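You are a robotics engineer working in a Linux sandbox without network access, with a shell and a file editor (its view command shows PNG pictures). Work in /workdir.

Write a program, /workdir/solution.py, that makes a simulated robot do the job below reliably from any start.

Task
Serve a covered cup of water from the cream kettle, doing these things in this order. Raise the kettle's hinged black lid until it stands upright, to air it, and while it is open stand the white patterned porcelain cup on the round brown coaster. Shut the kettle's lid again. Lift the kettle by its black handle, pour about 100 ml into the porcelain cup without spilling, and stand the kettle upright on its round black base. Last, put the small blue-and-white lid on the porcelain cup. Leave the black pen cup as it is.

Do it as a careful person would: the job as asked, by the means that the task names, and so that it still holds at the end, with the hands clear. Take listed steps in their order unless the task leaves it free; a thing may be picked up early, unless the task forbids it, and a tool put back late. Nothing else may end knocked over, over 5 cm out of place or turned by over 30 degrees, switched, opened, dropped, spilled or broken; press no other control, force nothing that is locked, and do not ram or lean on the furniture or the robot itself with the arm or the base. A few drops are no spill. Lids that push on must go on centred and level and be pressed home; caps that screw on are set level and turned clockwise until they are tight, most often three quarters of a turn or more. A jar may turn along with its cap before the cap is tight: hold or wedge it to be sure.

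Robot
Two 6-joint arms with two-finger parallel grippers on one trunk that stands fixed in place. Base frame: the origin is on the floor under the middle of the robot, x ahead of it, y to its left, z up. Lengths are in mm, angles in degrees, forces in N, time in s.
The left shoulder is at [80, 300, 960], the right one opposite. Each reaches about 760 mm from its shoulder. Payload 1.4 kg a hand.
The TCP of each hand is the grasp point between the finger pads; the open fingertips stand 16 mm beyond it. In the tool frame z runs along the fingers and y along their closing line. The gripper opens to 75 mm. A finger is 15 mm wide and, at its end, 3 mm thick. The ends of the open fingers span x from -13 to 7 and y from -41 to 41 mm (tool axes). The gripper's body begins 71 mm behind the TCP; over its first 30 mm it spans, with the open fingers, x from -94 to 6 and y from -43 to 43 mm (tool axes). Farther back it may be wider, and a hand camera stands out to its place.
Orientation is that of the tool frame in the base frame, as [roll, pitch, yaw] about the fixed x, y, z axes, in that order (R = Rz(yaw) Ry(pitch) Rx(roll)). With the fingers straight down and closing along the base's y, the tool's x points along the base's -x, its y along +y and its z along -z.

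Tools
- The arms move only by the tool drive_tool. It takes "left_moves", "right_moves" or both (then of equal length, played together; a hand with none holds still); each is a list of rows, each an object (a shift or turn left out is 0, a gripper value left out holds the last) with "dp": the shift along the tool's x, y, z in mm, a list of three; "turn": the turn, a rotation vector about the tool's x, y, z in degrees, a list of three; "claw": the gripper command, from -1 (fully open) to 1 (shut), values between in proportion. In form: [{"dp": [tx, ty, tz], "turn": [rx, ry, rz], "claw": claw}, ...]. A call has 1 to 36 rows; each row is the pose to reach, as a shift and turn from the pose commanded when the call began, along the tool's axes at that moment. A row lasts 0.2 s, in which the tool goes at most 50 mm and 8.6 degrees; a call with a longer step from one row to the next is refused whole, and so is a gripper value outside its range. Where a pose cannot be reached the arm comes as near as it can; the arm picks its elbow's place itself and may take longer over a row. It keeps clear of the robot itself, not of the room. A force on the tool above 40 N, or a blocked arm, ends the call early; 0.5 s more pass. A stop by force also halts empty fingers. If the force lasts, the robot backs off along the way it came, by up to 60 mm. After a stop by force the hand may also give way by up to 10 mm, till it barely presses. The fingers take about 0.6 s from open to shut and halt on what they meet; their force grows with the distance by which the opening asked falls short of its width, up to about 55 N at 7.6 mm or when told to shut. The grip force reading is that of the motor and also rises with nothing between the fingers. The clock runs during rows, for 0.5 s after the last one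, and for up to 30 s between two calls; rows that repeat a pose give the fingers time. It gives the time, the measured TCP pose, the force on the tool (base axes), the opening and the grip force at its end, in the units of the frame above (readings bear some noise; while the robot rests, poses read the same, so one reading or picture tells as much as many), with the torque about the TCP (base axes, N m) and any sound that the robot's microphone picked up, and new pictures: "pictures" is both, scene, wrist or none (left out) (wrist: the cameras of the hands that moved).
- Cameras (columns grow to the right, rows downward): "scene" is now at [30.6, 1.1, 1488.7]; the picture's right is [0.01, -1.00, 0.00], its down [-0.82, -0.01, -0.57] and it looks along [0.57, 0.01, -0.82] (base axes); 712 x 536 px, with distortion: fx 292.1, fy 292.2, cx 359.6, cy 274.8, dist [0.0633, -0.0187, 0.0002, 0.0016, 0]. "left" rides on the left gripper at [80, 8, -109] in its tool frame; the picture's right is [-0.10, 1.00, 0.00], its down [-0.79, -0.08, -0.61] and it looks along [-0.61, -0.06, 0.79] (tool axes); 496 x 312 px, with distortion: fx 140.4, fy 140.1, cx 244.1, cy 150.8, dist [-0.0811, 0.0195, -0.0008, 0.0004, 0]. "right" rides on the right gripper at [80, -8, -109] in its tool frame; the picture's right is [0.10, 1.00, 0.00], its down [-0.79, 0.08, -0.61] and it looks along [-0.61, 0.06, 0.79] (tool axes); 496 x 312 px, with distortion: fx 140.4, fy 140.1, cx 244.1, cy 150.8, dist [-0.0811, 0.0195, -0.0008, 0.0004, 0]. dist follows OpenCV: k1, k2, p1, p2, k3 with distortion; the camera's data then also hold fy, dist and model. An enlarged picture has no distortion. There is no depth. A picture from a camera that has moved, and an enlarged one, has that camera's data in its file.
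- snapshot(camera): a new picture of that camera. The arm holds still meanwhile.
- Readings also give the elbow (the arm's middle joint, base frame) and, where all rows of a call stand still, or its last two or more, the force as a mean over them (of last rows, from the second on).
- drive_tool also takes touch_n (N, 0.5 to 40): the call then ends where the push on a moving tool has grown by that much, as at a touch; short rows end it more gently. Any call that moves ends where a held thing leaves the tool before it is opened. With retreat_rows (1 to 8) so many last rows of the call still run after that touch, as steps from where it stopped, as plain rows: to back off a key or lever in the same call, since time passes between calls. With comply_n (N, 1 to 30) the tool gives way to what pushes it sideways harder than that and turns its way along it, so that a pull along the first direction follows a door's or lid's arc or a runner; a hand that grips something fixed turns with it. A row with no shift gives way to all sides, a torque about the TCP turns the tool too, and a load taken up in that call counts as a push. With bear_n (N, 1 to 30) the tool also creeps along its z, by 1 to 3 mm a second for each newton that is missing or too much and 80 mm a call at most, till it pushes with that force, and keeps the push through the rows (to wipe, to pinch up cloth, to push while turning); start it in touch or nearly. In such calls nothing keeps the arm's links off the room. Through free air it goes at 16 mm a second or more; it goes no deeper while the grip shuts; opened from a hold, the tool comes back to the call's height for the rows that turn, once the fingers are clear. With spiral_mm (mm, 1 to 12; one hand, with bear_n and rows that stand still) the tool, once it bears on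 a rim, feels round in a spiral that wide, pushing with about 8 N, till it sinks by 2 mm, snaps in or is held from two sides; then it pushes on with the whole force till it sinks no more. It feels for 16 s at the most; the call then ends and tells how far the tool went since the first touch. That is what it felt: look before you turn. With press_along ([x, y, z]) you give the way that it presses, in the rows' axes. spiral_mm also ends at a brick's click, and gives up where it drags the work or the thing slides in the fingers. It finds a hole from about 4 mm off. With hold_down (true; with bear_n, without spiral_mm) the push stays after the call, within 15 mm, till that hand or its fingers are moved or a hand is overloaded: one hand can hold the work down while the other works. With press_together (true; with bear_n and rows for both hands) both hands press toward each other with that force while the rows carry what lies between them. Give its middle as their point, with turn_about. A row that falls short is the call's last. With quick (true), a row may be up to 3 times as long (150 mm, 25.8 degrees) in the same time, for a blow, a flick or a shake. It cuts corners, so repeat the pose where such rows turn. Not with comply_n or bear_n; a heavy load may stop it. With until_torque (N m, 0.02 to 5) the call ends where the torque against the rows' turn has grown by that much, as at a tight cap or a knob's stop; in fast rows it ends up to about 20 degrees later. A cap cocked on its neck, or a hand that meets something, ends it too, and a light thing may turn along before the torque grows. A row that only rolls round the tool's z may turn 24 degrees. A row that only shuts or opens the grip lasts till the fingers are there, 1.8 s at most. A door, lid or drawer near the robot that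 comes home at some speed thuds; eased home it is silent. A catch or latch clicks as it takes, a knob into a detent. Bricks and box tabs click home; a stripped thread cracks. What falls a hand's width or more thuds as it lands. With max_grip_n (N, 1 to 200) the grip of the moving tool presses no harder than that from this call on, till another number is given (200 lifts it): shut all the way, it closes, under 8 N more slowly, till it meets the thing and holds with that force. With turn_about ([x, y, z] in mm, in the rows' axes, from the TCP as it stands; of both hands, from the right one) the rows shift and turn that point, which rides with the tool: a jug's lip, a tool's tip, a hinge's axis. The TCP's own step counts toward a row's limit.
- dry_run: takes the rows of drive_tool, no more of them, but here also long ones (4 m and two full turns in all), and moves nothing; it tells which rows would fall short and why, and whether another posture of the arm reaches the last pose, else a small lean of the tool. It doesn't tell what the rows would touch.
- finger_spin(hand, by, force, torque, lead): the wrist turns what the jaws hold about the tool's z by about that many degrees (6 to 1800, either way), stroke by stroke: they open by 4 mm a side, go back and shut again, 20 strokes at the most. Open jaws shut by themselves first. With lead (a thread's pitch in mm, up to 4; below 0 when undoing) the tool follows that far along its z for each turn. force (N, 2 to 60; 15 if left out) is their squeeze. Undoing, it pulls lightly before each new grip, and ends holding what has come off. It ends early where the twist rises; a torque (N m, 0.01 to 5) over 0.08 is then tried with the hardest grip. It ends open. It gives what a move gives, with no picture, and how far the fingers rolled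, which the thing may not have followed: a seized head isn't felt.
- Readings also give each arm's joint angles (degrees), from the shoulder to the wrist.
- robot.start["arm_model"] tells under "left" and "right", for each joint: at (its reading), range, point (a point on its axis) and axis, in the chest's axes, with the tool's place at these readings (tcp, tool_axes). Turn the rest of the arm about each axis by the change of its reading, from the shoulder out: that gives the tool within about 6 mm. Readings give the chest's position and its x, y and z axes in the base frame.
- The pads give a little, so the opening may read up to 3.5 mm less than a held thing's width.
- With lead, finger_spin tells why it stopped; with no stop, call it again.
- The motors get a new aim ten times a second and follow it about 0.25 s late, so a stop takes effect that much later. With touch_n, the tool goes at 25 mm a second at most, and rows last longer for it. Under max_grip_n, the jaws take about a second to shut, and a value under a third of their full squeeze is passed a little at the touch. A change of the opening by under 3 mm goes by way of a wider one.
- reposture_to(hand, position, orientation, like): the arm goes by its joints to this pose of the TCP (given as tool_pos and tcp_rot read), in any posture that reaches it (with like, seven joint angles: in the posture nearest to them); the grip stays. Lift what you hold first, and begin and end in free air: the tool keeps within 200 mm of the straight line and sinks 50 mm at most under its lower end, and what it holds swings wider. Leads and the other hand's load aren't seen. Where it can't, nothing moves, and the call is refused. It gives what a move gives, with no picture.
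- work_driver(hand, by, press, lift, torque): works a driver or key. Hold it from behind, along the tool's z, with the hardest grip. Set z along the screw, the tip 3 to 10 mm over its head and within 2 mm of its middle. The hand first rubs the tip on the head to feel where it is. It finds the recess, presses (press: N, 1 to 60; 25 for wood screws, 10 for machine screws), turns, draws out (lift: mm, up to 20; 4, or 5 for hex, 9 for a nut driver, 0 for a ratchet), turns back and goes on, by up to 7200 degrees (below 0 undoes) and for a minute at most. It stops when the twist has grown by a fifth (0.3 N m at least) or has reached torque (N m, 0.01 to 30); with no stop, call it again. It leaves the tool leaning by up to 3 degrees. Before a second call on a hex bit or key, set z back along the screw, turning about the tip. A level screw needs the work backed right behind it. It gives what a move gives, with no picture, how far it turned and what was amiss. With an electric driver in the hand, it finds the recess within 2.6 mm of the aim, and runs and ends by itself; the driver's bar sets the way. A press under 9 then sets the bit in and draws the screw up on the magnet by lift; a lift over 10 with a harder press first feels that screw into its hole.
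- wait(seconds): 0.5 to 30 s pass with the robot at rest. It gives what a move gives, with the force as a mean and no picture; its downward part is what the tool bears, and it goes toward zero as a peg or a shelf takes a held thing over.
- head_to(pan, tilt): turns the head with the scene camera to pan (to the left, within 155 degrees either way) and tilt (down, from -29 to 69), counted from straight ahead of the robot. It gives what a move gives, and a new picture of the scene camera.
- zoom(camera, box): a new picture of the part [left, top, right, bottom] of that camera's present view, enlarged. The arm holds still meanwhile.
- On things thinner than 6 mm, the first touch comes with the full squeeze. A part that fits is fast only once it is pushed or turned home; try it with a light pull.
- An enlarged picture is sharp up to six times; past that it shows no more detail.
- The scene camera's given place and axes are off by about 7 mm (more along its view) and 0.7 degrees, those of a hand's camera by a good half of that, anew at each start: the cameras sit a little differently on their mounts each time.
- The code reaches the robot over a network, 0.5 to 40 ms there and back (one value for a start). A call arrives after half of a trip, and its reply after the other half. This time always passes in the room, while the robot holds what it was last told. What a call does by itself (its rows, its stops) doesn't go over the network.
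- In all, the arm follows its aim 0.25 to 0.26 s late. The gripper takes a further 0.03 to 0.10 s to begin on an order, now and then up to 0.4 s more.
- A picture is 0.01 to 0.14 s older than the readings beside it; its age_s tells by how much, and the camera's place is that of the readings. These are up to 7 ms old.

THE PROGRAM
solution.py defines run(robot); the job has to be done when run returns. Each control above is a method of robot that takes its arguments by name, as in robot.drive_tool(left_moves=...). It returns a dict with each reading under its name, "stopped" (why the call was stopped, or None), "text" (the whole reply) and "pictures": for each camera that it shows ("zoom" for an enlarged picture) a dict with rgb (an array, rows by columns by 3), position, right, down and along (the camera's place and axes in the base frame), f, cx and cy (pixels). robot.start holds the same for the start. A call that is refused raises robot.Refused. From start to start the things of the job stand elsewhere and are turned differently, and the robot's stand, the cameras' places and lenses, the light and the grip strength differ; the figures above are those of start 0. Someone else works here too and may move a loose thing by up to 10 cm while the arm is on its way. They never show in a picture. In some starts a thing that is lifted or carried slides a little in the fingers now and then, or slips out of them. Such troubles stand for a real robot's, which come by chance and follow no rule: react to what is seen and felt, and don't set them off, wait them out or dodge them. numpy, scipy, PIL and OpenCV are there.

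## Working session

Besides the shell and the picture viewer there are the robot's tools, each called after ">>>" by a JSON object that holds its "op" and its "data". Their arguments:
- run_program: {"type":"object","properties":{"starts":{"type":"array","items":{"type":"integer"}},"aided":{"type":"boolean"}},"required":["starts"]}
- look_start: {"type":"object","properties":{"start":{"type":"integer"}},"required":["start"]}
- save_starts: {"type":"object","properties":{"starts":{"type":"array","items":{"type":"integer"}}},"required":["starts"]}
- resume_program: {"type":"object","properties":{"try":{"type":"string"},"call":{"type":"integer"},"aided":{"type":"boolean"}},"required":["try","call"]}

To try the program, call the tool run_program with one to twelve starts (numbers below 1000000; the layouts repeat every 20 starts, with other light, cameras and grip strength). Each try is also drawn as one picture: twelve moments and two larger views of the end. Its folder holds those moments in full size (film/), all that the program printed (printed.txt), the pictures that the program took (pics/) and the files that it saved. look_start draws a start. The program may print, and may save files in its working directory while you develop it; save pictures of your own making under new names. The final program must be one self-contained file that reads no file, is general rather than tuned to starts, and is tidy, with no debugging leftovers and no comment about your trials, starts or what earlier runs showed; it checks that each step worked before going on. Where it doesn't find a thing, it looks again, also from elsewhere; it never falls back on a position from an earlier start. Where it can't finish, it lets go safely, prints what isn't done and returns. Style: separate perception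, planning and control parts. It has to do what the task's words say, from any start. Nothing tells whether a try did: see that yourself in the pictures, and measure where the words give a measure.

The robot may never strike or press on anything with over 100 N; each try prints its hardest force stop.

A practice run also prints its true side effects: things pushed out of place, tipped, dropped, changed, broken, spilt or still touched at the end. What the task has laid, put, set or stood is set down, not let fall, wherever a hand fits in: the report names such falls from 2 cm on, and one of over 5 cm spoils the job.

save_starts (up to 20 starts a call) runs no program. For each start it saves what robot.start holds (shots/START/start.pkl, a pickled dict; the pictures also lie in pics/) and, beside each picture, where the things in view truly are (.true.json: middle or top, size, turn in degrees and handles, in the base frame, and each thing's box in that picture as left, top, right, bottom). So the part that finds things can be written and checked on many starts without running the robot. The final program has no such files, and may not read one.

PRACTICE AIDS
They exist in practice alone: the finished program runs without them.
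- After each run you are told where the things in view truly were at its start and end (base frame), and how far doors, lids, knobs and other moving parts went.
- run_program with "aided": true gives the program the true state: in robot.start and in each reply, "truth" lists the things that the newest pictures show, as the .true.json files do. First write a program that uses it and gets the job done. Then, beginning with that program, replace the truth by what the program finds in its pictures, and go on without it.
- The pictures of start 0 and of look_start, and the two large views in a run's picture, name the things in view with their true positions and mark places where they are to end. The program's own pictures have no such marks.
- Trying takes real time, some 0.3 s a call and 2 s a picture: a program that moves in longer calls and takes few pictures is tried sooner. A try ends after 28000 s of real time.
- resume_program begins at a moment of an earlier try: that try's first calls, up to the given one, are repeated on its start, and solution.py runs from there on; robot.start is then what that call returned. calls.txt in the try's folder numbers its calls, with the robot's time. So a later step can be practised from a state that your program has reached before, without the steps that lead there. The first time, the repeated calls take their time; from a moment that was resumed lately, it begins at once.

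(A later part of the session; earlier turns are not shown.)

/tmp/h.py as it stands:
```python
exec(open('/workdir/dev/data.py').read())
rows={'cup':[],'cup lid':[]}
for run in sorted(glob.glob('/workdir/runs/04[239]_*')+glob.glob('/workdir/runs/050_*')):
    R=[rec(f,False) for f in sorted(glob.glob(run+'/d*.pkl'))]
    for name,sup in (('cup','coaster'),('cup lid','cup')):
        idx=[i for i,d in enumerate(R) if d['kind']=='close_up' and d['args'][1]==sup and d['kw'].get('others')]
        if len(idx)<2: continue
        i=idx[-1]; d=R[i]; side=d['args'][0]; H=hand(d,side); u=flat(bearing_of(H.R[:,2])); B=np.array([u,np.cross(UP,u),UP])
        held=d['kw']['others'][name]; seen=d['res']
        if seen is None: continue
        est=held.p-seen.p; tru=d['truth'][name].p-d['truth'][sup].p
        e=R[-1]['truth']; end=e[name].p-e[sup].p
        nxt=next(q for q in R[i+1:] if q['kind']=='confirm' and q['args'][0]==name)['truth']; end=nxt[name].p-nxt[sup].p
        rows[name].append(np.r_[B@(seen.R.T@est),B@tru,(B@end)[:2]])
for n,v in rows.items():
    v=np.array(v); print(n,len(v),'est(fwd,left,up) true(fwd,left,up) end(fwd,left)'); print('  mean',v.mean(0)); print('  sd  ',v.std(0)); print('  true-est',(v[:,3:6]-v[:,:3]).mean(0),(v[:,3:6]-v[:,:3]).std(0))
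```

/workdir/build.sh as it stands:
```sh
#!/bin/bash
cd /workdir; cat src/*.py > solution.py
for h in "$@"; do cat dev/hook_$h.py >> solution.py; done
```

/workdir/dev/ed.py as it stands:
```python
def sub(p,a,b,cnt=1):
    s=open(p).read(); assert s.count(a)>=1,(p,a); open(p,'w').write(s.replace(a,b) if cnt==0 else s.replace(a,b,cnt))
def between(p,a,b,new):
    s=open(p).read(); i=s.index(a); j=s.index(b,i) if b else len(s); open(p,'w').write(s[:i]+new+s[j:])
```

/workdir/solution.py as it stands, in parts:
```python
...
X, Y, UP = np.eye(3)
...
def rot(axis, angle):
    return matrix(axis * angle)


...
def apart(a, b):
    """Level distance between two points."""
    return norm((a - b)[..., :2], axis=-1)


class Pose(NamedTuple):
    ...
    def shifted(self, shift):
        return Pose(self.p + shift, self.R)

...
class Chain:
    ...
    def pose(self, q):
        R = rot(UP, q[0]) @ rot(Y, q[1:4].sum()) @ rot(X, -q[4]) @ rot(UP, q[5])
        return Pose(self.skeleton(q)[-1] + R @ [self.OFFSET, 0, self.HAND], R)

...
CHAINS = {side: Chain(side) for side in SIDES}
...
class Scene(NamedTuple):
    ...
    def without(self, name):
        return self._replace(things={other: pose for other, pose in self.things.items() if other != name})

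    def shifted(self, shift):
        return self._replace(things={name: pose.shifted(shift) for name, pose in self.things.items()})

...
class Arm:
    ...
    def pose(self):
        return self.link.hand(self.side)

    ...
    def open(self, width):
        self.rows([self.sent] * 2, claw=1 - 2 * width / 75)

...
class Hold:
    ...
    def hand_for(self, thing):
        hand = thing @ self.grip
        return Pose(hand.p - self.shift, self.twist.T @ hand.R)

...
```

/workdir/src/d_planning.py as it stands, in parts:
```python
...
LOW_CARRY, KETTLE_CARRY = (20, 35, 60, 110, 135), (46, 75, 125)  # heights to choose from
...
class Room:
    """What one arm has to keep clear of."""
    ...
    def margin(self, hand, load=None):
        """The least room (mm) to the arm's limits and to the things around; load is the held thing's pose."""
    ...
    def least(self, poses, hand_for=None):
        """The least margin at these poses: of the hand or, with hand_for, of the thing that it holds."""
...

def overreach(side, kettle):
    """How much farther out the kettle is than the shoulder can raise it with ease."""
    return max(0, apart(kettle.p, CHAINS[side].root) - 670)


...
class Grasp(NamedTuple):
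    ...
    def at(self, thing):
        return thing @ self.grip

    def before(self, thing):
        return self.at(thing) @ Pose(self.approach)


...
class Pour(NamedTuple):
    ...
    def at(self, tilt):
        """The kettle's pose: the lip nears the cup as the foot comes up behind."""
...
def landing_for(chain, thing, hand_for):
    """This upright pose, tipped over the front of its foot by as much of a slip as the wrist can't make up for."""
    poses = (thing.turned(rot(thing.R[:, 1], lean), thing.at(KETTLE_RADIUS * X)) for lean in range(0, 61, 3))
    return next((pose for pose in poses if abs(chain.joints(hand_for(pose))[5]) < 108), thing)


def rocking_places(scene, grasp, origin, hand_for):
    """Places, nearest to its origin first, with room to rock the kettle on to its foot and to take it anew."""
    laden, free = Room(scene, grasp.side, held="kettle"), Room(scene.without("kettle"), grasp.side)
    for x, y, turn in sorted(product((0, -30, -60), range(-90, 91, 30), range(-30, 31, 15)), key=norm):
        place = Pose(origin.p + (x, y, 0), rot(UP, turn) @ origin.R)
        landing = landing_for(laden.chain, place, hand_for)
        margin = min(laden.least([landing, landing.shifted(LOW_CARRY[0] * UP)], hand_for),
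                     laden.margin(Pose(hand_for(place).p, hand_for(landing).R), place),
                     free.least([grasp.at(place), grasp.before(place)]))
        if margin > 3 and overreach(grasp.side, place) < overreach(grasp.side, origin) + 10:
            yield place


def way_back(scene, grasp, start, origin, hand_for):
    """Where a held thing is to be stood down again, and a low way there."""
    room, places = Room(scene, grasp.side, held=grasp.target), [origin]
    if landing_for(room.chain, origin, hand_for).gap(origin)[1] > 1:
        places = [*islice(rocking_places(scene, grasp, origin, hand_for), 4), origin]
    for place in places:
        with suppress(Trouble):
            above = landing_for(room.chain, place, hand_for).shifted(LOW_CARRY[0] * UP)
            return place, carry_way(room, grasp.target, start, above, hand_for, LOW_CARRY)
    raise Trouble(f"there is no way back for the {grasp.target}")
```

```bash
cd /workdir && cat src/e_control.py && cat dev/ed.py dev/hook_resume.py dev/hook_log.py | head -150
```

```text
# ======================================================================================
# Control
# ======================================================================================

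class Link:
    """The robot's calls, with the latest readings kept."""

    def __init__(self, robot):
        self.robot, self.reading = robot, robot.start

    def call(self, name, **arguments):
        try:
            reply = getattr(self.robot, name)(**arguments)
        except self.robot.Refused as refusal:
            raise Trouble(f"{name} was refused: {refusal}") from None
        if "left_tool_pos" in reply:
            self.reading = reply
        return reply

    def hand(self, side):
        angles = self.reading[side + "_tcp_rot"]
        return Pose(np.array(self.reading[side + "_tool_pos"], float),
                    Rotation.from_euler("xyz", angles, degrees=True).as_matrix())

    def width(self, side):
        return self.reading[side + "_width"]


class Arm:
    """One arm. Its joints are springs with friction, so each command leads its goal by both."""

    FRICTION = np.array([0.18, 0.6, 0.38, 0.38, 0.2, 0.28])  # degrees of lead that keep a joint sliding
    BINDING = np.array([0, 0.14, 0.09, 0.05, 0.05, 0.05])  # more of that for each degree of sag
    SHOULDER_LEAD = 9.3  # degrees; with more lag than this the arm counts as blocked

    def __init__(self, link, side):
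        self.link, self.side, self.chain = link, side, CHAINS[side]
        self.goal = self.sent = self.pose
        self.sense, self.trim = np.zeros(6), np.zeros(6)
        self.weight, self.centre = 0.0, np.zeros(3)

    @property
    def pose(self):
        return self.link.hand(self.side)

    @property
    def joints(self):
        return self.chain.joints(self.pose)

    @property
    def width(self):
        return self.link.width(self.side)

    @property
    def laden(self):
        return self.weight > 5

    def sag(self, q):
        return self.chain.sag(q, self.weight, self.centre)

    def friction(self, q):
        return self.FRICTION + self.BINDING * abs(self.sag(q))

    def lead(self, q):
        return self.sag(q) + self.sense * self.friction(q)

    def reachable(self, goal):
        near = self.chain.nearest(goal)
        if self.chain.room(near) < -1 or near.gap(goal)[0] > 15:
            raise Trouble(f"the {self.side} arm does not reach")
        return near

    def aim(self, goal):
        """The command that takes the hand on to this goal."""
        goal = self.reachable(goal)
        q = self.chain.joints(goal)
        self.sense = np.clip(self.sense + 4 * (q - self.chain.joints(self.goal)) / self.FRICTION, -1, 1)
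        self.goal = goal
        return self.command(q + self.lead(q) + self.trim)

    def command(self, q):
        if self.laden:
            q = q + max(0, self.joints[1] - q[1] - self.SHOULDER_LEAD) * np.array([0, 1, 0, -1, 0, 0])
        low = np.maximum(self.chain.LOW + 0.3, [-999, -999, self.chain.BEND + 4, -999, -999, -999])
        return self.chain.pose(np.clip(q, low, self.chain.HIGH - 0.3))

    def jump(self, command):
        """Go by the joints. Unlike rows, this allows for the sag under a heavy load."""
        reply = self.link.call("reposture_to", hand=self.side, position=command.p.tolist(),
                               orientation=Rotation.from_matrix(command.R).as_euler("xyz", degrees=True).tolist())
        self.sent = command
        self.check(reply)

    def rows(self, commands, claw=None, **options):
        commands = subdivide([self.sent] + commands, 45, 8)
        for first in range(0, len(commands), 36):
            part = [self.sent.inverse() @ command for command in commands[first:first + 36]]
            moves = [{"dp": row.p.tolist(), "turn": turn_of(row.R).tolist()} for row in part]
            if claw is not None:
                moves = [dict(move, claw=claw) for move in moves]
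            reply = self.link.call("drive_tool", **{self.side + "_moves": moves}, **options)
            self.sent = (self.sent @ part[-1]).squared()
            self.check(reply)

    def check(self, reply):
        if reply["stopped"] or "out of reach" in reply["text"]:
            self.goal = self.sent = self.pose
            self.sense, self.trim = np.zeros(6), np.zeros(6)
            raise Trouble(reply["stopped"] or f"the {self.side} arm fell short")

    def send(self, commands):
        if self.laden:
            for command in commands:
                self.jump(command)
        else:
            self.rows(commands)

    def follow(self, way):
        """Along these poses, easing out at the end."""
        before = ([self.goal] + way)[-2]
        way = way[:-1] + [before.towards(way[-1], part) for part in (0.55, 0.85, 1)]
        self.send([self.aim(pose) for pose in way])

    def move(self, *stops, step=20, turn=5):
        self.follow(subdivide([self.goal, *stops], step, turn))

    def step(self, goal, learn=True):
        """One short step under load, in parts where the shoulder can't keep up or the arm would swing.

        From the joints that slid it learns what the load model misses."""
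        goal, part = self.reachable(goal), 0
        while part < 1:
            before, change = self.joints, self.chain.joints(goal) - self.chain.joints(self.goal)
            spare = np.clip(self.SHOULDER_LEAD - before[1] + self.chain.joints(self.sent)[1], 0.4, 3)
            part = 1 / np.ceil(max(1, -change[1] / spare, change[1] / 2.6, abs(change[2]) / 5.5))
            self.jump(self.aim(self.goal.towards(goal, part)))
            sliding = (self.joints - before) * self.sense > 0.12
            missed = self.chain.joints(self.sent) - self.joints - self.lead(self.joints) - self.trim
            self.trim = self.trim + 0.3 * learn * sliding * missed

    def settle(self):
        """Nudge the joints till the hand reads what it should, as nearly as their sticking and slipping allows."""
        goal, last = self.chain.joints(self.goal), np.inf
        for allowed in np.linspace(1.8, 3.0, 5) + self.laden:
            distance, angle = self.pose.gap(self.goal)
            if distance < allowed and angle < allowed / 2.5:
                break
            q, sent = self.joints, self.chain.joints(self.sent)
            push = np.sign(goal - q) * (abs(goal - q) > 0.12)
            sense, stuck = np.where(push != 0, push, self.sense), abs(q - last) < 0.08
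            nudge = abs(push) * (goal - q) + (0.8 * (sense - self.sense) + 0.3 * stuck * push) * self.friction(goal)
            self.sense, last = sense, q
            self.send([self.command(sent + part * nudge) for part in ((1,) if self.laden else (0.5, 1, 1))])
        if self.weight:
            self.trim = self.chain.joints(self.sent) - self.joints - self.lead(self.joints)

    def reach(self, *stops, **options):
        self.move(*stops, **options)
        self.settle()

    def bear(self, weight, centre=None, sink=0.0):
        """Take up a load, or hand it back to its support, without moving it."""
        self.centre = self.centre if centre is None else centre
        start, trim, goal = self.weight, self.trim, self.goal
        count = int(abs(weight - start) / 3) + 1
        for part in np.arange(1, count + 1) / count:
            self.weight, self.trim = start + part * (weight - start), (1 - part) * trim
            self.jump(self.aim(goal.shifted(-part * sink * UP)))

    def relax(self):
        """Rest where the hand is now."""
        self.goal, self.weight = self.pose, 0.0
        self.sense, self.trim = np.zeros(6), np.zeros(6)
        self.jump(self.goal)

    def rest(self):
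        """Give the arm and the fingers time to come to rest."""
        for _ in range(4):
            width = self.width
            self.link.call("wait", seconds=0.5)
            if abs(self.width - width) < 0.5:
                break

    def open(self, width):
        self.rows([self.sent] * 2, claw=1 - 2 * width / 75)

    def loosen(self):
        """Let a held thing swivel in the fingers. With a stop on torque, the sag does not count as a block."""
        self.rows([self.sent] * 3, claw=1.0, max_grip_n=10, until_torque=5)

    def shut(self, force):
        """With no lead left in the joints, lest the hand creep on."""
        self.sense = np.zeros(6)
        self.rows([self.pose])
        self.rows([self.sent] * 2, claw=1.0, max_grip_n=force)


def sub(p,a,b,cnt=1):
    s=open(p).read(); assert s.count(a)>=1,(p,a); open(p,'w').write(s.replace(a,b) if cnt==0 else s.replace(a,b,cnt))
def between(p,a,b,new):
    s=open(p).read(); i=s.index(a); j=s.index(b,i) if b else len(s); open(p,'w').write(s[:i]+new+s[j:])

# dev: picks up at a moment at which a hand holds a slipped kettle
CASES = {11: ('right', (710, 70), (615, -435)), 17: ('left', (661, 220), (565, -285)), 4: ('right', (660, 170), (565, -335))}
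def run(robot):
    w0 = robot.start
    r = dict(robot.head_to(pan=0, tilt=48)); pics = dict(r['pictures']); T = true_things(r['truth'])
    for side in SIDES: pics.update(robot.snapshot(camera=side)['pictures'])
    r['pictures'] = pics
    class R:
        start = r; Refused = robot.Refused
        def __getattr__(s, n): return getattr(robot, n)
    job = Job(R()); TRUTH.update(T)
    side, o, pen = min((c for c in CASES.values() if w0[c[0] + '_width'] < 40), key=lambda c: norm(T['kettle'].p[:2] - c[1]))
    say(side, o, w0.get(side + '_width'), w0.get(side + '_finger_force'), T['kettle'].p)
    things = {n: T[n] for n in ('cup', 'cup lid', 'coaster', 'base') if n in T}
    things['pen cup'] = Pose(np.array([*pen, 780.])); job.origin = Pose(np.array([*o, 780.]), rot(UP, 90))
    things['kettle'] = job.origin
    job.scene = Scene(things, 0.0, np.array(pics['scene']['position'], float)); job.aired = True
    arm = job.arms[side]; grip = Pose(TOP_BAR, tool_axes(-88, 0, 90)).backed(2 / 3 - 1.5)
    job.grasp = Grasp(side, grip, -85 * UP, 'kettle')
    job.hold = Hold(arm, 'kettle', grip); job.hold.width = 24
    arm.weight, arm.centre = KETTLE_WEIGHT, grip.inverse().at(KETTLE_CENTRE)
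    arm.goal = arm.goal.shifted(-10 * UP); arm.sent = arm.aim(arm.goal)
    job.hold.shift = np.array([0, 0, -10.])
    with suppress(Trouble): job.observe()
    say('>>> grip', job.hold.grip.p, turn_of(job.hold.grip.R @ grip.R.T), 'shift', job.hold.shift)
    _wb = way_back
    def wb(*a):
        t = _time.process_time(); g, w = _wb(*a); say('>>> way back', g.p, bearing_of(g.R[:, 0]), [(p.p.round().tolist(), round(angle_between(p.R[:, 2], UP))) for p in (w[0], w[2], w[-1])], _time.process_time() - t); return g, w
    globals()['way_back'] = wb
    job.put_back(); job.withdraw()
    k = true_things(robot.head_to(pan=0, tilt=48)['truth'])['kettle']; say('>>> stands', k.p, turn_of(k.R))
    job.do()


# ---------------------------------------------------------------- dev: records what the eyes saw
import pickle,time as _time
np.set_printoptions(precision=1, suppress=True, linewidth=200)
LOGF=open('log.txt','w')
def say(*a): print(*a,file=LOGF,flush=True)
TNAME={'cup':'porcelain cup','base':'kettle base'}
KPTS={('kettle','centre'):(-31,0,98),('kettle','handles'):(-125,0,113),('kettle lid','pivot'):(-62,0,199),('kettle switch','pivot'):(-36,63,22)}
def true_things(truth):
    T={t['name']:t for t in truth}; out={}; a=[];b=[]; pts=dict(KPTS)
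    if 'kettle lid' in T:
        out['angle']=T['kettle lid']['now']
        pts[('kettle lid','handles')]=lid_pose(Pose(np.zeros(3)),out['angle']).at(KNOB)
    for (n,k),v in pts.items():
        if n in T and k in T[n]: a.append(v); b.append(np.ravel(T[n][k]))
    if len(a)>=3:
        a=np.array(a,float); b=np.array(b,float)
        R=Rotation.align_vectors(b-b.mean(0),a-a.mean(0))[0].as_matrix()
        out['kettle']=Pose(b.mean(0)-R@a.mean(0),R)
    for n,h in (('cup',42.5),('cup lid',16),('coaster',4),('pen cup',56)):
        t=T.get(TNAME.get(n,n))
        if t: out[n]=Pose(np.array(t['centre'])-h*UP); out[n+' tilt']=t.get('tilt',0)
    if 'kettle base' in T:
        t=T['kettle base']; out['base']=Pose(np.append(t.get('top',t.get('centre'))[:2],780.))
    return out
def plain(v):
    if isinstance(v,Pose): return ('Pose',v.p,v.R)
    if isinstance(v,Scene): return ('Scene',plain(v.things),v.lid_angle,v.eye)
    if isinstance(v,dict): return {k:plain(x) for k,x in v.items()}
    if isinstance(v,list): return [plain(x) for x in v]
    return v
TRUTH={}; PICS=[]; FITS=[]; COUNT=[0,0]
ARMS={}; _ai=Arm.__init__
def ai(s,l,side): _ai(s,l,side); ARMS[side]=s
Arm.__init__=ai
_call=Link.call
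def call(s,name,**kw):
    try: r=_call(s,name,**kw)
    except Trouble as e: say('    #refused',name,e); raise
    COUNT[1]+=1
    if 'truth' in r: TRUTH.update(true_things(r['truth']))
    if name=='zoom': PICS.append(r['pictures']['zoom'])
    elif name not in('head_to','snapshot','wait'):
        side=kw.get('hand') or ('left' if 'left_moves' in kw else 'right')
        ex=[l for l in r['text'].split('\n') if not l.startswith(('t:','left_','right_','chest','head','left joints','right joints','stops so')) and l.strip()]
        more=[]
        if name=='reposture_to':
            c=CHAINS[side]; q=c.joints(s.hand(side)); qc=c.joints(Pose(np.array(kw['position']),Rotation.from_euler('xyz',kw['orientation'],degrees=True).as_matrix()))
            A=ARMS.get(side); more=['q',np.round(q,2).tolist(),'lead',np.round(qc-q,2).tolist(),'W',A.weight,'goalerr',A.pose.p-A.goal.p]
        say('    #%d'%COUNT[1],r['t'],name[:4],side[0],np.array(r[side+'_tool_pos']),'F',np.array(r[side+'_contact_force']),'w',r[side+'_width'],r[side+'_finger_force'],r['stopped'] or '',ex or '',*more)
    return r
Link.call=call
_refine=refine
def refine(*a,**k):
    f=_refine(*a,**k); FITS.append(f); return f
def wrap(method):
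    inner=getattr(Eyes,method)
    def outer(s,*a,**k):
        n0=len(PICS); del FITS[:]; res=err=None; t=_time.process_time()
        try: res=inner(s,*a,**k)
        except Trouble as e: err=e
        t=_time.process_time()-t; COUNT[0]+=1
        pics=[{q:(cv2.imencode('.png',v)[1] if q=='rgb' else v) for q,v in p.items()} for p in PICS[n0:]]; del PICS[:]
        rd={q:v for q,v in s.link.reading.items() if q not in('pictures','truth','text')}
        pickle.dump(dict(kind=method,pics=pics,truth=plain(TRUTH),reading=rd,args=plain(list(a)),kw=plain(k),res=plain(res),shifts=dict(s.shifts)),open('d%03d_%s.pkl'%(COUNT[0],method),'wb'))
        f=(FITS[-1] if method=='confirm' and a[0]=='kettle' else max(FITS,key=lambda f:f.score)) if FITS else Fit(0.,Pose(np.zeros(3)),0.)
        out=['d%03d'%COUNT[0],rd['t'],method]+[x for x in a if isinstance(x,str)]+['%.2f/%.2f'%(f.score,f.share)]
        name=a[0] if method in('confirm','follow') else a[1] if method in('close_up','grip') else None
        if method=='confirm':
            out+=['at',f.pose.p]+(['NO'] if res is None else ['lid %.0f'%res.lid_angle] if name=='kettle' else [])
        if method in('confirm','follow') and name in TRUTH: out+=['err',f.pose.p-TRUTH[name].p]+([turn_of(f.pose.R@TRUTH[name].R.T)] if name=='kettle' else [])
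        if method=='follow': out+=['moved',f.pose.p-a[1][0].p,turn_of(a[1][0].R.T@f.pose.R),'tilt %.1f'%angle_between(f.pose.R[:,2],UP),'IGNORED' if res is None else '']
        if method=='close_up':
            H=s.link.hand(a[0]); out+=['moved',f.pose.at(a[2].inverse().at(H.p))-H.p,turn_of(f.pose.R@a[2].R.T)]
        if method=='grip' and res is None: out+=['IGNORED']
        if method=='grip' and res: out+=['tcp',res.p,'turn',turn_of(res.R@a[2].R.T),'w',s.link.width(a[0])]
        if method=='calibrate': out+=[s.shifts[a[0]]]
        if method=='water':
            if 'kettle' in TRUTH: out+=['tilt %.1f'%angle_between(TRUTH['kettle'].R[:,2],UP)]
            out+=[res]
        say(*out,'%.1fs'%t,err or '')
        if err: raise err
        return res
    setattr(Eyes,method,outer)
for _m in ('calibrate','confirm','close_up','grip','follow','water'): wrap(_m)
_print=print
def print(*a,**k):
    _print(*a,**k)
    if 'file' not in k: _print('>>>',*a,file=LOGF,flush=True)
```

```bash
cd /workdir && cat src/a_geometry.py src/b_shapes.py
```

```text
"""Serve a covered cup of water from the kettle.

The parts, in order: geometry, the known shapes, perception, planning, control, and the job itself.
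Lengths are in mm, angles in degrees and forces in N, in the robot's base frame unless noted.
"""
import time
from collections import Counter
from contextlib import suppress
from itertools import islice, product
from typing import Callable, NamedTuple

import cv2
import numpy as np
from scipy.spatial.distance import cdist
from scipy.spatial.transform import Rotation


class Trouble(Exception):
    """A step did not go as planned."""


# ======================================================================================
# Geometry
# ======================================================================================

X, Y, UP = np.eye(3)
SIDES = ("left", "right")
norm = np.linalg.norm


def other_side(side):
    return SIDES[1 - SIDES.index(side)]


def unit(v):
    return v / norm(v, axis=-1, keepdims=True)


def matrix(turn):
    return cv2.Rodrigues(np.radians(np.asarray(turn, float)))[0]


def turn_of(R):
    return Rotation.from_matrix(R).as_rotvec(degrees=True)


def rot(axis, angle):
    return matrix(axis * angle)


def sin(angle):
    return np.sin(np.radians(angle))


def cos(angle):
    return np.cos(np.radians(angle))


def flat(bearing):
    """Level unit vectors at these bearings."""
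    return np.stack([cos(bearing), sin(bearing), np.zeros(np.shape(bearing))], -1)


def bearing_of(v):
    return np.degrees(np.arctan2(v[1], v[0]))


def angle_between(a, b):
    return np.degrees(np.arccos(np.clip(a @ b, -1, 1)))


def apart(a, b):
    """Level distance between two points."""
    return norm((a - b)[..., :2], axis=-1)


class Pose(NamedTuple):
    p: np.ndarray
    R: np.ndarray = np.eye(3)

    def __matmul__(self, other):
        return Pose(self.at(other.p), self.R @ other.R)

    def at(self, points):
        return np.asarray(points, float) @ self.R.T + self.p

    def inverse(self):
        return Pose(-self.R.T @ self.p, self.R.T)

    def shifted(self, shift):
        return Pose(self.p + shift, self.R)

    def backed(self, distance):
        return self.shifted(-distance * self.R[:, 2])

    def turned(self, R, centre):
        return Pose(centre + R @ (self.p - centre), R @ self.R)

    def gap(self, other):
        """Distance and angle to another pose."""
        return norm(other.p - self.p), norm(turn_of(other.R @ self.R.T))

    def towards(self, other, part):
        turn = turn_of(other.R @ self.R.T)
        return Pose(self.p + part * (other.p - self.p), matrix(part * turn) @ self.R)

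    def squared(self):
        """With the rounding errors taken out of its axes."""
        return Pose(self.p, matrix(turn_of(self.R)))

    def upright(self):
        return Pose(self.p, rot(UP, bearing_of(self.R[:, 1]) - 90))


def subdivide(poses, step, turn):
    """The way through these poses, without the first, in steps of limited length and angle."""
    way = []
    for a, b in zip(poses, poses[1:]):
        distance, angle = a.gap(b)
        count = int(max(distance / step, angle / turn)) + 1
        way += [a.towards(b, (i + 1) / count) for i in range(count)]
    return way


def tool_axes(heading, pitch, roll=0.0):
    """Fingers along a heading and pitched down; with no roll they close level, camera below."""
    return rot(UP, heading) @ rot(Y, pitch + 90) @ rot(UP, roll)


class Chain:
    """Kinematics of one arm: azimuth, shoulder, elbow, wrist pitch, wrist yaw, roll."""

    UPPER, FORE, LINK, HAND, OFFSET, NECK, BEND = 264.0, 252.2, 74.0, 166.3, 44.0, 20.0, 13.8
    LOW = np.array([-148, -88, 2, -88, -88, -118.0])
    HIGH = np.array([148, 118, 175, 88, 88, 118.0])
    STIFFNESS = np.radians([80, 80, 80, 10, 10, 10])  # N m per degree

    def __init__(self, side):
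        self.sign = 1 if side == "left" else -1
        self.root = np.array([60.0, 300.0 * self.sign, 960.0])

    def solve(self, pose, least_fold=0):
        """Joint angles for a tool pose, and the room (mm) that is left to the arm's limits."""
        x, z = pose.R[:, 0], pose.R[:, 2]
        wrist = pose.p - self.OFFSET * x - self.HAND * z - self.root
        azimuth = bearing_of(wrist)
        out = flat(azimuth)
        link = np.degrees(np.arctan2(z @ out, z[2])) % 360
        a, b = wrist @ out - self.NECK - self.LINK * sin(link), wrist[2] - self.LINK * cos(link)
        span = np.hypot(a, b)
        fold = (span ** 2 - self.UPPER ** 2 - self.FORE ** 2) / (2 * self.UPPER * self.FORE)
        fold = np.degrees(np.arccos(np.clip(fold, -1, cos(least_fold))))
        lean = np.arctan2(self.FORE * sin(fold), self.UPPER + self.FORE * cos(fold))
        shoulder, elbow = np.degrees(np.arctan2(a, b) - lean), fold + self.BEND
        plain = cos(link) * out - sin(link) * UP
        roll = np.degrees(np.arctan2(-pose.R[:, 1] @ plain, x @ plain))
        yaw = 90 - angle_between(z, flat(azimuth + 90))
        q = np.array([azimuth, shoulder, elbow, link - shoulder - elbow, yaw, roll])
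        return q, min(self.UPPER + self.FORE - span, 2 * (q - self.LOW).min(), 2 * (self.HIGH - q).min())

    def joints(self, pose):
        return self.solve(pose)[0]

    def room(self, pose):
        return self.solve(pose)[1]

    def nearest(self, pose):
        """The pose, or as near to it as the arm comes without being stretched straight."""
        return self.pose(self.solve(pose, 14)[0])

    def skeleton(self, q):
        """Shoulder, elbow, wrist pitch joint and wrist yaw joint."""
        out = flat(q[0])
        slopes = np.array([90, q[1], q[1] + q[2] - self.BEND, q[1:4].sum()])[:, None]
        lengths = np.array([self.NECK, self.UPPER, self.FORE, self.LINK])[:, None]
        return self.root + np.cumsum(lengths * (sin(slopes) * out + cos(slopes) * UP), axis=0)

    def pose(self, q):
        R = rot(UP, q[0]) @ rot(Y, q[1:4].sum()) @ rot(X, -q[4]) @ rot(UP, q[5])
        return Pose(self.skeleton(q)[-1] + R @ [self.OFFSET, 0, self.HAND], R)

    def sag(self, q, weight, centre):
        """How far the joints lag their command under a weight whose centre is given in the tool frame."""
        shoulder, elbow, pitch, yaw = self.skeleton(q)
        pose, across = self.pose(q), flat(q[0] + 90)
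        axes = np.array([UP, across, across, across, -rot(across, q[1:4].sum()) @ flat(q[0]), pose.R[:, 2]])
        levers = pose.at(centre) - np.array([self.root, shoulder, elbow, pitch, yaw, yaw])
        return weight * np.cross(axes, levers)[:, 2] / 1000 / self.STIFFNESS


CHAINS = {side: Chain(side) for side in SIDES}


# ======================================================================================
# The known shapes. A thing's frame has its origin at the middle of its foot; the
# kettle's x axis points to its spout.
# ======================================================================================

DESK = 780.0
CUP_RADIUS, CUP_BORE, CUP_HEIGHT = 37.75, 33.6, 85.0
CUP_LID_HEIGHT = 32.0
COASTER_RADIUS, COASTER_HEIGHT = 63.5, 8.0
BASE_RADIUS, BASE_HEIGHT, BASE_FLOOR = 90.4, 22.0, 16.5
PEN_CUP_RADIUS, PEN_CUP_HEIGHT = 36.0, 106.0
KETTLE_RADIUS, KETTLE_WEIGHT, KETTLE_CENTRE = 78.0, 11.5, (-16, 0, 70)
LIP = np.array([77.0, 0.0, 194.0])
HINGE = np.array([-62.0, 0.0, 199.0])
KNOB = np.array([12.6, 0.0, 221.8])
TOP_BAR = np.array([-75.0, 0.0, 178.0])
LID_OPEN = 82.0

# What each thing is to be stood on, with that support's radius and height, and how far off centre will do.
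SUPPORTS = {"cup": ("coaster", COASTER_RADIUS, COASTER_HEIGHT, 18),
            "kettle": ("base", BASE_RADIUS, BASE_FLOOR, 12),
            "cup lid": ("cup", CUP_RADIUS, CUP_HEIGHT, 6)}

# Upright cylinders (x, y, radius, height) that enclose each standing thing.
POSTS = {
    "kettle": [(0, 0, 80, 90), (0, 0, 72, 165), (0, 0, 64, 204), (13, 0, 13, 228), (66, 0, 14, 196),
               (-92, 0, 14, 191), (-122, 0, 16, 182), (-50, 88, 20, 30)],
    "cup": [(0, 0, 39, CUP_HEIGHT)],
    "cup lid": [(0, 0, 40, 18), (0, 0, 10, CUP_LID_HEIGHT)],
    "coaster": [(0, 0, COASTER_RADIUS, COASTER_HEIGHT)],
    "base": [(0, 0, BASE_RADIUS, BASE_HEIGHT)],
    "pen cup": [(0, 0, 39, PEN_CUP_HEIGHT + 7)],
}
OPEN_LID_POSTS = [(-62, 0, 40, 300), (-52, 45, 20, 300), (-52, -45, 20, 300)]
# The windmill and the figurines that stand behind the pen cup, measured from it.
ORNAMENT_POSTS = [(107, -106, 25, 300), (132, -70, 28, 285), (82, -142, 28, 285), (260, -160, 130, 215)]


def ring(radius, height, count):
    return flat(np.arange(count) * 360 / count) * radius + height * UP


def balls(points, radius):
    return np.column_stack([points, np.broadcast_to(radius, len(points))])


def placed(pose, shape):
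    return balls(pose.at(shape[:, :3]), shape[:, 3])


# Balls (x, y, z, radius) that fill whatever moves.
BALLS = {
    "kettle": np.vstack([[(0, 0, 78, 74), (0, 0, 138, 67), (62, 0, 184, 14), (13, 0, 220, 13),
                          (-55, 92, 24, 16), (-120, 0, 60, 20), (-122, 0, 110, 18), (-115, 0, 160, 22)],
                         balls(ring(69, 9, 24), 12), balls(ring(48, 190, 10), 14)]),
    "cup": np.vstack([[(0, 0, 46, 38)], balls(ring(20, 8, 6), 8), balls(ring(30, 77, 8), 8)]),
    "cup lid": np.vstack([[(0, 0, 16, 16)], balls(ring(31, 9, 14), 9), balls(ring(19, 11, 8), 9)]),
}
FINGERS = np.array([(x, sign * y, z, r) for sign in (1, -1)
                    for x, y, z, r in ((0, 22, 8, 8), (-12, 24, -16, 18), (-32, 26, -48, 28))])
PALM = np.array([(-64, 28, -86, 34), (-64, -28, -86, 34), (-22, 28, -86, 32), (-22, -28, -86, 32),
                 (-44, 0, -122, 38), (-44, 0, -166, 42), (-88, 0, -166, 36)], float)


def camera_mount(side):
    return np.array([80.0, 8.0 * CHAINS[side].sign, -109.0])


def hand_balls(side):
    """The gripper's body and the camera on its stalk."""
    return np.vstack([PALM, balls(camera_mount(side) - np.outer((70, 52, 34, 18, 0), X), (8, 8, 8, 8, 19))])


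def arm_balls(side, pose):
    """The whole arm but for its fingers. The forearm starts from the far end of a block at the elbow."""
    chain = CHAINS[side]
    q = chain.joints(pose)
    shoulder, elbow, pitch, yaw = chain.skeleton(q)
    block = pitch - 245 * (sin(q[1] + q[2]) * flat(q[0]) + cos(q[1] + q[2]) * UP)
    parts = np.linspace(0.15, 0.85, 6)[:, None]
    return np.vstack([placed(pose, hand_balls(side)),
                      balls([shoulder, elbow, block, pitch, (pitch + yaw) / 2], [55, 60, 64, 42, 40]),
                      balls(shoulder + parts * (elbow - shoulder), 40),
                      balls(block + parts * (pitch - block), np.linspace(44, 36, 6))])


def hidden(eye, points, shape):
    """Which of the points these balls hide from the eye."""
    sight = eye - points
    offset = shape[None, :, :3] - points[:, None]
    part = np.clip(np.einsum("pbk,pk->pb", offset, sight) / (sight ** 2).sum(1)[:, None], 0, 1)
    return (norm(offset - part[..., None] * sight[:, None], axis=2) < shape[:, 3]).any(1)


def lid_pose(kettle, angle):
    """The kettle's frame, carried along with its lid when that is raised."""
    return kettle @ Pose(np.zeros(3)).turned(rot(Y, -angle), HINGE)


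class Scene(NamedTuple):
    """Where the things stand, how far the kettle's lid is raised, and where the head is."""
    things: dict
    lid_angle: float
    eye: np.ndarray

    def frame(self, name):
        return lid_pose(self.things["kettle"], self.lid_angle) if name == "kettle lid" else self.things[name]

    def having(self, name, pose):
        return self._replace(things={**self.things, name: pose})

    def without(self, name):
        return self._replace(things={other: pose for other, pose in self.things.items() if other != name})

    def shifted(self, shift):
        return self._replace(things={name: pose.shifted(shift) for name, pose in self.things.items()})

    def under(self, point, name):
        """What the named thing would rest on at this point; None is the desk."""
        support, radius, _, _ = SUPPORTS[name]
        return support if support in self.things and apart(point, self.things[support].p) < radius else None

    def seat(self, name):
        """Where the named thing's foot belongs."""
        support, _, height, _ = SUPPORTS[name]
        return self.things[support].p + height * UP

    def seated(self, name):
        """Whether the head sees the thing at its seat. It judges directions better than distances."""
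        support, _, _, tolerance = SUPPORTS[name]
        if name not in self.things or support not in self.things:
            return False
        sight, seat = self.things[name].p - self.eye, self.seat(name) - self.eye
        return norm(sight * seat[2] / sight[2] - seat) < tolerance and abs(sight[2] - seat[2]) < 20
```

```bash
cd /workdir && python3 - <<'E'
exec(open('dev/ed.py').read())
between('src/d_planning.py','def rocking_places','def way_back','''def rocking_places(scene, grasp, origin, hand_for):
    """Places, nearest to its origin first, with room to rock the kettle on to its foot and to take it anew."""
    laden, free = Room(scene, grasp.side, held="kettle"), Room(scene.without("kettle"), grasp.side)
    for x, y, turn in sorted(product((0, -30, -60), range(-90, 91, 30), range(-30, 31, 15)), key=norm):
        place = Pose(origin.p + (x, y, 0), rot(UP, turn) @ origin.R)
        if any(overreach(grasp.side, new) > overreach(grasp.side, old)
               for new, old in ((place, origin), (grasp.at(place), grasp.at(origin)))):
            continue
        landing = landing_for(laden.chain, place, hand_for)
        if min(laden.least([landing, landing.shifted(LOW_CARRY[0] * UP)], hand_for),
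               laden.margin(Pose(hand_for(place).p, hand_for(landing).R), place),
               free.least([grasp.at(place), grasp.before(place)])) > 3:
            yield place


''')
sub('src/d_planning.py','''def overreach(side, kettle):
    """How much farther out the kettle is than the shoulder can raise it with ease."""
    return max(0, apart(kettle.p, CHAINS[side].root) - 670)''','''def overreach(side, pose):
    """How much farther out a pose is than where the shoulder raises the kettle with ease."""
    return max(0, apart(pose.p, CHAINS[side].root) - 670)''')
E
./build.sh log resume && python3 -c "import ast;ast.parse(open('/workdir/solution.py').read())" && cat dev/sliptest.py
```

```text
# usage: sliptest.py layouts... : way_back for synthetic slips
import sys,time
S=list(map(int,sys.argv[1:])); sys.argv=['x']
exec(open('/workdir/dev/plantest.py').read())
for s in S:
    rng=np.random.default_rng(s)
    T=true_things(things(s).values()); T.setdefault('base',Pose(np.array([724,-219,780.]))); th={n:T[n] for n in ('kettle','cup','cup lid','coaster','base','pen cup') if n in T}; th['kettle']=th['kettle'].upright()
    sc=Scene(th,0,np.array([35,0,1495.])); sc=sc.having('cup',Pose(sc.seat('cup')))
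    g=best(handle_grasps(sc,True),'g'); O=th['kettle']; room=Room(sc,g.side,held='kettle')
    up=lift_goal(room,'kettle',O,g.at); PO=best([best_pour(sc,g.side,g.at)],'pour'); w=carry_way(room,'kettle',up,PO.at(0),g.at)
    ph={'lift':up,'mid':w[2].towards(w[3],0.5),'pour':PO.at(0)}
    st=first_of(stand_options(sc,g.side,g.at))
    if st is not NO_WAY: ph['base']=st[2].shifted(28*UP)
    out=[]
    for pn,K in ph.items():
        o=[]
        for d,(u,z) in ((9,(-98,178)),(25,(-104,174)),(40,(-108,168)),(55,(-110,162))):
            grip=Pose(np.array([u,g.grip.p[1],z]),rot(Y,-d)@g.grip.R); H=g.at(K); k=H@grip.inverse()
            low=k.at(KETTLE_RADIUS*X)[2]-DESK
            if low<-30: o.append('-'); continue
            k=k.shifted(max(0,-low)*UP)
            sh=rng.normal(0,6,3)+(0,0,-8); tw=matrix(rng.normal(0,2,3))
            def f(t): h=t@grip; return Pose(h.p-sh,tw.T@h.R)
            t=time.time()
            try:
                pl,way=way_back(sc,g,k,O,f); r='%d,%d,%d/L%d'%(*np.round((pl.p-O.p)[:2]),round(turn_of(pl.R@O.R.T)[2]),round(angle_between(way[-1].R[:,2],UP)))
                if first_of(handle_grasps(sc.having('kettle',pl),True)) is NO_WAY: r+='NOGRASP'
            except Trouble: r='FAIL(m%.0f)'%room.margin(f(k),k)
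            o.append(r)
        out.append(pn+' '+' '.join(o))
    print(s,g.side[0],' | '.join(out),flush=True)
```

>>> {"op": "resume_program", "data": {"try": "054_start311", "call": 174, "aided": true}}

```text
start 311: the program ran to its end; ended at 447 s after 358 calls; force stops 0; side effects: none; picture: runs/062_start311/film.png
truly, at the start (base frame, mm): kettle lid middle [711.0, 67.0, 979.0], turned to -0.0 degrees (shut 0.0, open 82.0); porcelain cup middle [676.0, -264.0, 823.0], turned -173.0 degrees; coaster middle [539.0, -68.0, 784.0], turned 97.0 degrees; kettle middle [710.0, 39.0, 878.0], turned -90.0 degrees; kettle base top [800.0, -110.0, 797.0], turned 90.0 degrees; cup lid middle [550.0, -194.0, 796.0], turned 86.0 degrees; pen cup middle [615.0, -435.0, 836.0], turned -90.0 degrees; receipt pad middle [548.0, 513.0, 798.0], turned -98.0 degrees; envelope middle [550.0, 511.0, 794.0], turned -105.0 degrees; envelope middle [551.0, 509.0, 790.0], turned -110.0 degrees; notebook middle [615.0, -485.0, 783.0], turned -90.0 degrees; kettle switch middle [613.0, 15.0, 802.0], turned to -0.0 degrees (shut 0.0, open 14.0); paper stack middle [684.0, 515.0, 784.0], turned -93.0 degrees; tissue roll middle [705.0, 562.0, 839.0], turned -90.0 degrees; brass windmill middle [735.0, -550.0, 921.0], turned -125.0 degrees; windmill rotor middle [722.0, -541.0, 1011.0], turned to 0.0 degrees (shut 0.0, open 360.0)
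truly, at the end (base frame, mm): kettle lid middle [796.0, -113.0, 995.0], turned to -0.0 degrees (shut 0.0, open 82.0); porcelain cup middle [543.0, -65.0, 830.0], turned -150.0 degrees; coaster middle [539.0, -68.0, 784.0], turned 97.0 degrees; kettle middle [785.0, -139.0, 894.0], turned -110.0 degrees; cup lid middle [545.0, -66.0, 889.0], turned 99.0 degrees; receipt pad middle [548.0, 513.0, 798.0], turned -98.0 degrees; envelope middle [550.0, 511.0, 794.0], turned -105.0 degrees; envelope middle [551.0, 509.0, 790.0], turned -110.0 degrees; pen cup middle [615.0, -435.0, 836.0], turned -90.0 degrees
truly, parts that move: kettle lid turns from 0 (shut) to 82 (open) degrees: -0 at the start, -0 to -0 on the way, -0 at the end; kettle switch turns from 0 (shut) to 14 (open) degrees: -0 at the start, -0 to -0 on the way, 0 at the end; windmill rotor turns from 0 (shut) to 360 (open) degrees: 0 at the start, 0 to 0 on the way, 0 at the end; wide desk drawer slides from 0 (shut) to 320 (open) mm: 0 at the start, 0 to 0 on the way, 0 at the end; remote cooler key slides from 0 (shut) to 3 (open) mm: -0 at the start, -0 to -0 on the way, -0 at the end; right shallow desk drawer slides from 0 (shut) to 360 (open) mm: 0 at the start, 0 to 0 on the way, 0 at the end; right top desk drawer slides from 0 (shut) to 360 (open) mm: 0 at the start, 0 to 0 on the way, 0 at the end
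Done: the covered cup holds about 100 ml.
```

```bash
cd /workdir && grep -v '^    #' runs/062_start311/log.txt | cut -c1-200 | head -60; ./build.sh; md5sum solution.py; awk 'length>120' solution.py | wc -l; grep -n -i -E 'truth|debug|pickle|open\(.*\.(txt|pkl|json)' solution.py; python3 -m pyflakes solution.py 2>&1 | head; cp solution.py /tmp/solution_v3.py
```

```text
right (710, 70) 31.2 7.3 [714.4  15.2 823.3]
d001 180.4 follow kettle 0.72/0.54 err [10.  -6.4  1.9] [-0.3 -0.5 -0. ] moved [ -13.  -135.7  -31.5] [-11.3  52.1  18.3] tilt 37.8  1.8s 
>>> grip [-98.3  -5.1 157.9] [ 11.3 -52.1 -18.3] shift [ -0.   0. -10.]
d002 183.3 follow kettle 0.75/0.54 err [ 9.6 -6.5  2.8] [-0.3 -0.7  0.1] moved [-0.7 -0.2  0.6] [-0.1  0.   0.1] tilt 37.8  0.1s 
>>> way back [680.  70. 780.] 105.0 [([726.0, -9.0, 838.0], 38), ([713.0, 16.0, 849.0], 39), ([675.0, 89.0, 852.0], 42)] 0.9748072200000002
d003 188.4 follow kettle 0.74/0.49 err [ 9.7 -7.3  2.2] [-0.4 -0.8 -0.3] moved [-0.5 -1.1 -1.1] [0.1 0.3 0. ] tilt 38.0  0.1s 
d004 192.6 follow kettle 0.72/0.45 err [10.1 -6.7 -0.4] [-0.3 -0.5 -0.2] moved [-0.8 -1.7 -3.5] [ 0.3  0.2 -0.1] tilt 41.7  0.1s 
d005 194.5 follow kettle 0.74/0.45 err [10.  -7.3 -0. ] [-0.5 -0.6 -0.2] moved [-1.4  0.5 -0.2] [0.2 0.1 0.1] tilt 41.3  0.1s 
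d006 198.7 follow kettle 0.73/0.45 err [ 9.4 -6.7  0.1] [-0.2 -0.5 -0.3] moved [-0.7  1.4  0.7] [-0.3 -0.1  0.1] tilt 42.4  0.1s 
>>> stands [675.7  75.5 779.9] [ -0.3  -0.1 108.4]
d007 233.3 calibrate left 0.93/1.00 [ 5.9 -0.4 -6.6] 0.2s 
d008 237.1 calibrate right 0.74/1.00 [-2.6 -4.   0.2] 0.2s 
d009 238.6 calibrate right 0.77/1.00 [-2.6 -3.9  0.3] 0.1s 
d010 240.1 calibrate right 0.70/1.00 [-2.6 -3.9  0.3] 0.1s 
d011 241.3 confirm kettle scene 0.79/1.00 at [686.4  69.3 780.1] lid 0 err [10.7 -6.2  0.2] [-0.2 -0.3  0.5] 0.3s 
d012 241.3 confirm cup scene 0.89/1.00 at [551.7 -72.2 791.2] err [ 8.7 -7.2  3.7] 0.1s 
d013 241.3 confirm cup lid scene 0.96/1.00 at [ 558.6 -200.3  781.8] err [ 8.6 -6.3  1.8] 0.1s 
d014 241.3 confirm coaster scene 0.97/0.79 at [546.8 -75.  784.8] err [ 7.8 -7.   4.8] 0.1s 
d015 241.3 confirm base scene 0.76/0.82 at [ 808.7 -116.4  785.3] err [ 8.7 -6.4  5.3] 0.1s 
d016 241.3 confirm pen cup scene 0.65/1.00 at [ 632.1 -446.   775.2] err [ 17.1 -11.   -4.8] 0.1s 
d017 241.3 confirm kettle scene 0.79/1.00 at [686.2  69.2 776.9] lid 0 err [10.5 -6.3 -3. ] [-0.2 -0.3  0.5] 0.3s 
d018 241.3 confirm cup scene 0.89/1.00 at [551.2 -72.  788.3] err [ 8.2 -7.   0.8] 0.1s 
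d019 241.3 confirm cup lid scene 0.97/1.00 at [ 557.3 -199.9  780.3] err [ 7.3 -5.9  0.3] 0.1s 
d020 241.3 confirm coaster scene 0.97/0.79 at [546.7 -74.9 781.7] err [ 7.7 -6.9  1.7] 0.1s 
d021 241.3 confirm base scene 0.77/0.82 at [ 807.8 -116.2  782.7] err [ 7.8 -6.2  2.7] 0.1s 
d022 241.3 confirm pen cup scene 0.65/1.00 at [ 633.5 -447.1  770.4] err [ 18.5 -12.1  -9.6] 0.1s 
d023 258.2 confirm kettle scene 0.78/0.88 at [686.2  69.2 776. ] lid 0 err [10.6 -6.6 -4. ] [-0.2 -0.4  0.5] 0.3s 
d024 258.2 close_up right kettle 0.83/0.71 moved [ 1.7  9.7 -9.4] [-2.2  2.  -0. ] 0.2s 
d025 260.3 close_up right kettle 0.81/0.64 moved [-0.1  0.1  1.8] [-0.1 -0.  -0.2] 0.1s 
d026 261.8 close_up right kettle 0.75/0.55 moved [ 0.5 -1.6  2.1] [ 0.3 -0.1  0.3] 0.1s 
d027 273.3 follow kettle 0.75/0.79 err [10.  -6.2 -2.9] [-0.1 -0.5  0.5] moved [-5.2 -0.2 -5.5] [ 0.6 -0.1  0.4] tilt 1.1  0.2s 
d028 274.5 follow kettle 0.76/0.79 err [10.6 -6.2 -3.1] [-0.1 -0.7  0.1] moved [ 0.2  0.1 -0. ] [-0. -0.  0.] tilt 1.1  0.2s 
d029 279.6 follow kettle 0.77/0.81 err [ 9.3 -5.6 -3.1] [-0.1 -0.5  0.8] moved [-1.   1.4 -0.4] [ 0.1 -0.   0. ] tilt 1.0  0.1s 
d030 286.1 follow kettle 0.76/0.81 err [ 9.3 -5.8 -3.1] [-0.2 -0.5  0.5] moved [1.3 0.4 1.3] [-0.1  0.   0.1] tilt 0.9  0.2s 
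d031 291.1 follow kettle 0.79/0.81 err [10.  -6.3 -3.3] [-0.2 -0.6  0.5] moved [ 1.7 -1.9  1.7] [-0.1 -0.  -0.1] tilt 0.6  0.1s 
d032 295.3 follow kettle 0.79/0.82 err [10.5 -6.1 -3.1] [-0.2 -0.4  0.5] moved [ 2.  -1.9  0.5] [-0.1 -0.  -0.1] tilt 0.3  0.1s 
d033 299.5 follow kettle 0.80/0.82 err [10.6 -6.4 -3.3] [-0.1 -0.4  0.5] moved [ 0.5 -1.1  0.3] [ 0.  -0.  -0.1] tilt 0.2  0.1s 
d034 300.7 follow kettle 0.80/0.82 err [10.5 -6.4 -3.4] [-0.1 -0.4  0.5] moved [0.1 0.  0.1] [-0.  0.  0.] tilt 0.3  0.1s 
d035 300.7 confirm cup scene 0.89/1.00 at [551.2 -71.9 787.4] err [ 8.2 -6.9 -0.1] 0.1s 
d036 300.7 water scene 0.91/1.00 tilt 0.3 0.0 0.1s 
d037 305.2 follow kettle 0.82/0.79 err [10.2 -6.9 -3.4] [-0.4 -0.4  0.4] moved [-0.2 -1.   0.3] [ 0.1 -0.  -0.1] tilt 15.0  0.1s 
d038 309.4 follow kettle 0.76/0.78 err [ 9.4 -6.  -1.9] [-0.3 -0.5  0.2] moved [-1.9  1.5  1.2] [ 0.2 -0.3 -0. ] tilt 29.7  0.1s 
d039 313.6 follow kettle 0.71/0.64 err [ 9.7 -6.6 -1.4] [-0.4 -0.6  0.2] moved [-1.5  2.7 -0.2] [ 0.3 -0.5  0. ] tilt 44.6  0.1s 
d040 317.8 follow kettle 0.73/0.49 err [ 9.9 -6.8 -2.3] [-0.1 -0.8 -0.3] moved [-0.9  1.5 -0.9] [ 0.1 -0.3 -0.3] tilt 59.6  0.1s 
d041 320.4 follow kettle 0.67/0.47 err [ 7.2 -7.4  0.6] [-0.7 -0.3 -0.2] moved [-2.5  1.   2.8] [0.1 0.3 0.2] tilt 68.2  0.1s 
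d042 321.4 water scene 0.90/0.98 tilt 70.7 0.0 0.1s 
d043 322.2 water scene 0.91/0.95 tilt 72.3 0.0 0.1s 
d044 323.1 water scene 0.89/1.00 tilt 73.1 0.0 0.1s 
d045 324.0 water scene 0.90/1.00 tilt 74.3 0.0 0.1s 
d046 324.8 water scene 0.87/0.99 tilt 74.2 0.0 0.1s 
d047 325.7 water scene 0.87/1.00 tilt 75.6 0.0 0.1s 
d048 326.6 water scene 0.87/0.99 tilt 76.6 0.0 0.1s 
d049 327.4 water scene 0.87/0.98 tilt 77.4 0.0 0.1s 
d050 328.3 water scene 0.88/0.98 tilt 78.7 0.0 0.1s 
d051 329.1 water scene 0.88/0.99 tilt 79.7 0.0 0.1s 
d052 329.9 water scene 0.87/0.99 tilt 80.5 0.0 0.1s 
d053 330.8 water scene 0.87/1.00 tilt 81.7 0.0 0.1s 
d054 331.7 water scene 0.86/1.00 tilt 82.6 40.75 0.1s 
d055 332.5 water scene 0.87/1.00 tilt 83.4 54.19642857142857 0.1s 
d056 333.4 water scene 0.86/1.00 tilt 84.6 73.25 0.1s 
d6b77134faf34926054b58a1e9736728  solution.py
0
python3.13: No module named pyflakes
```

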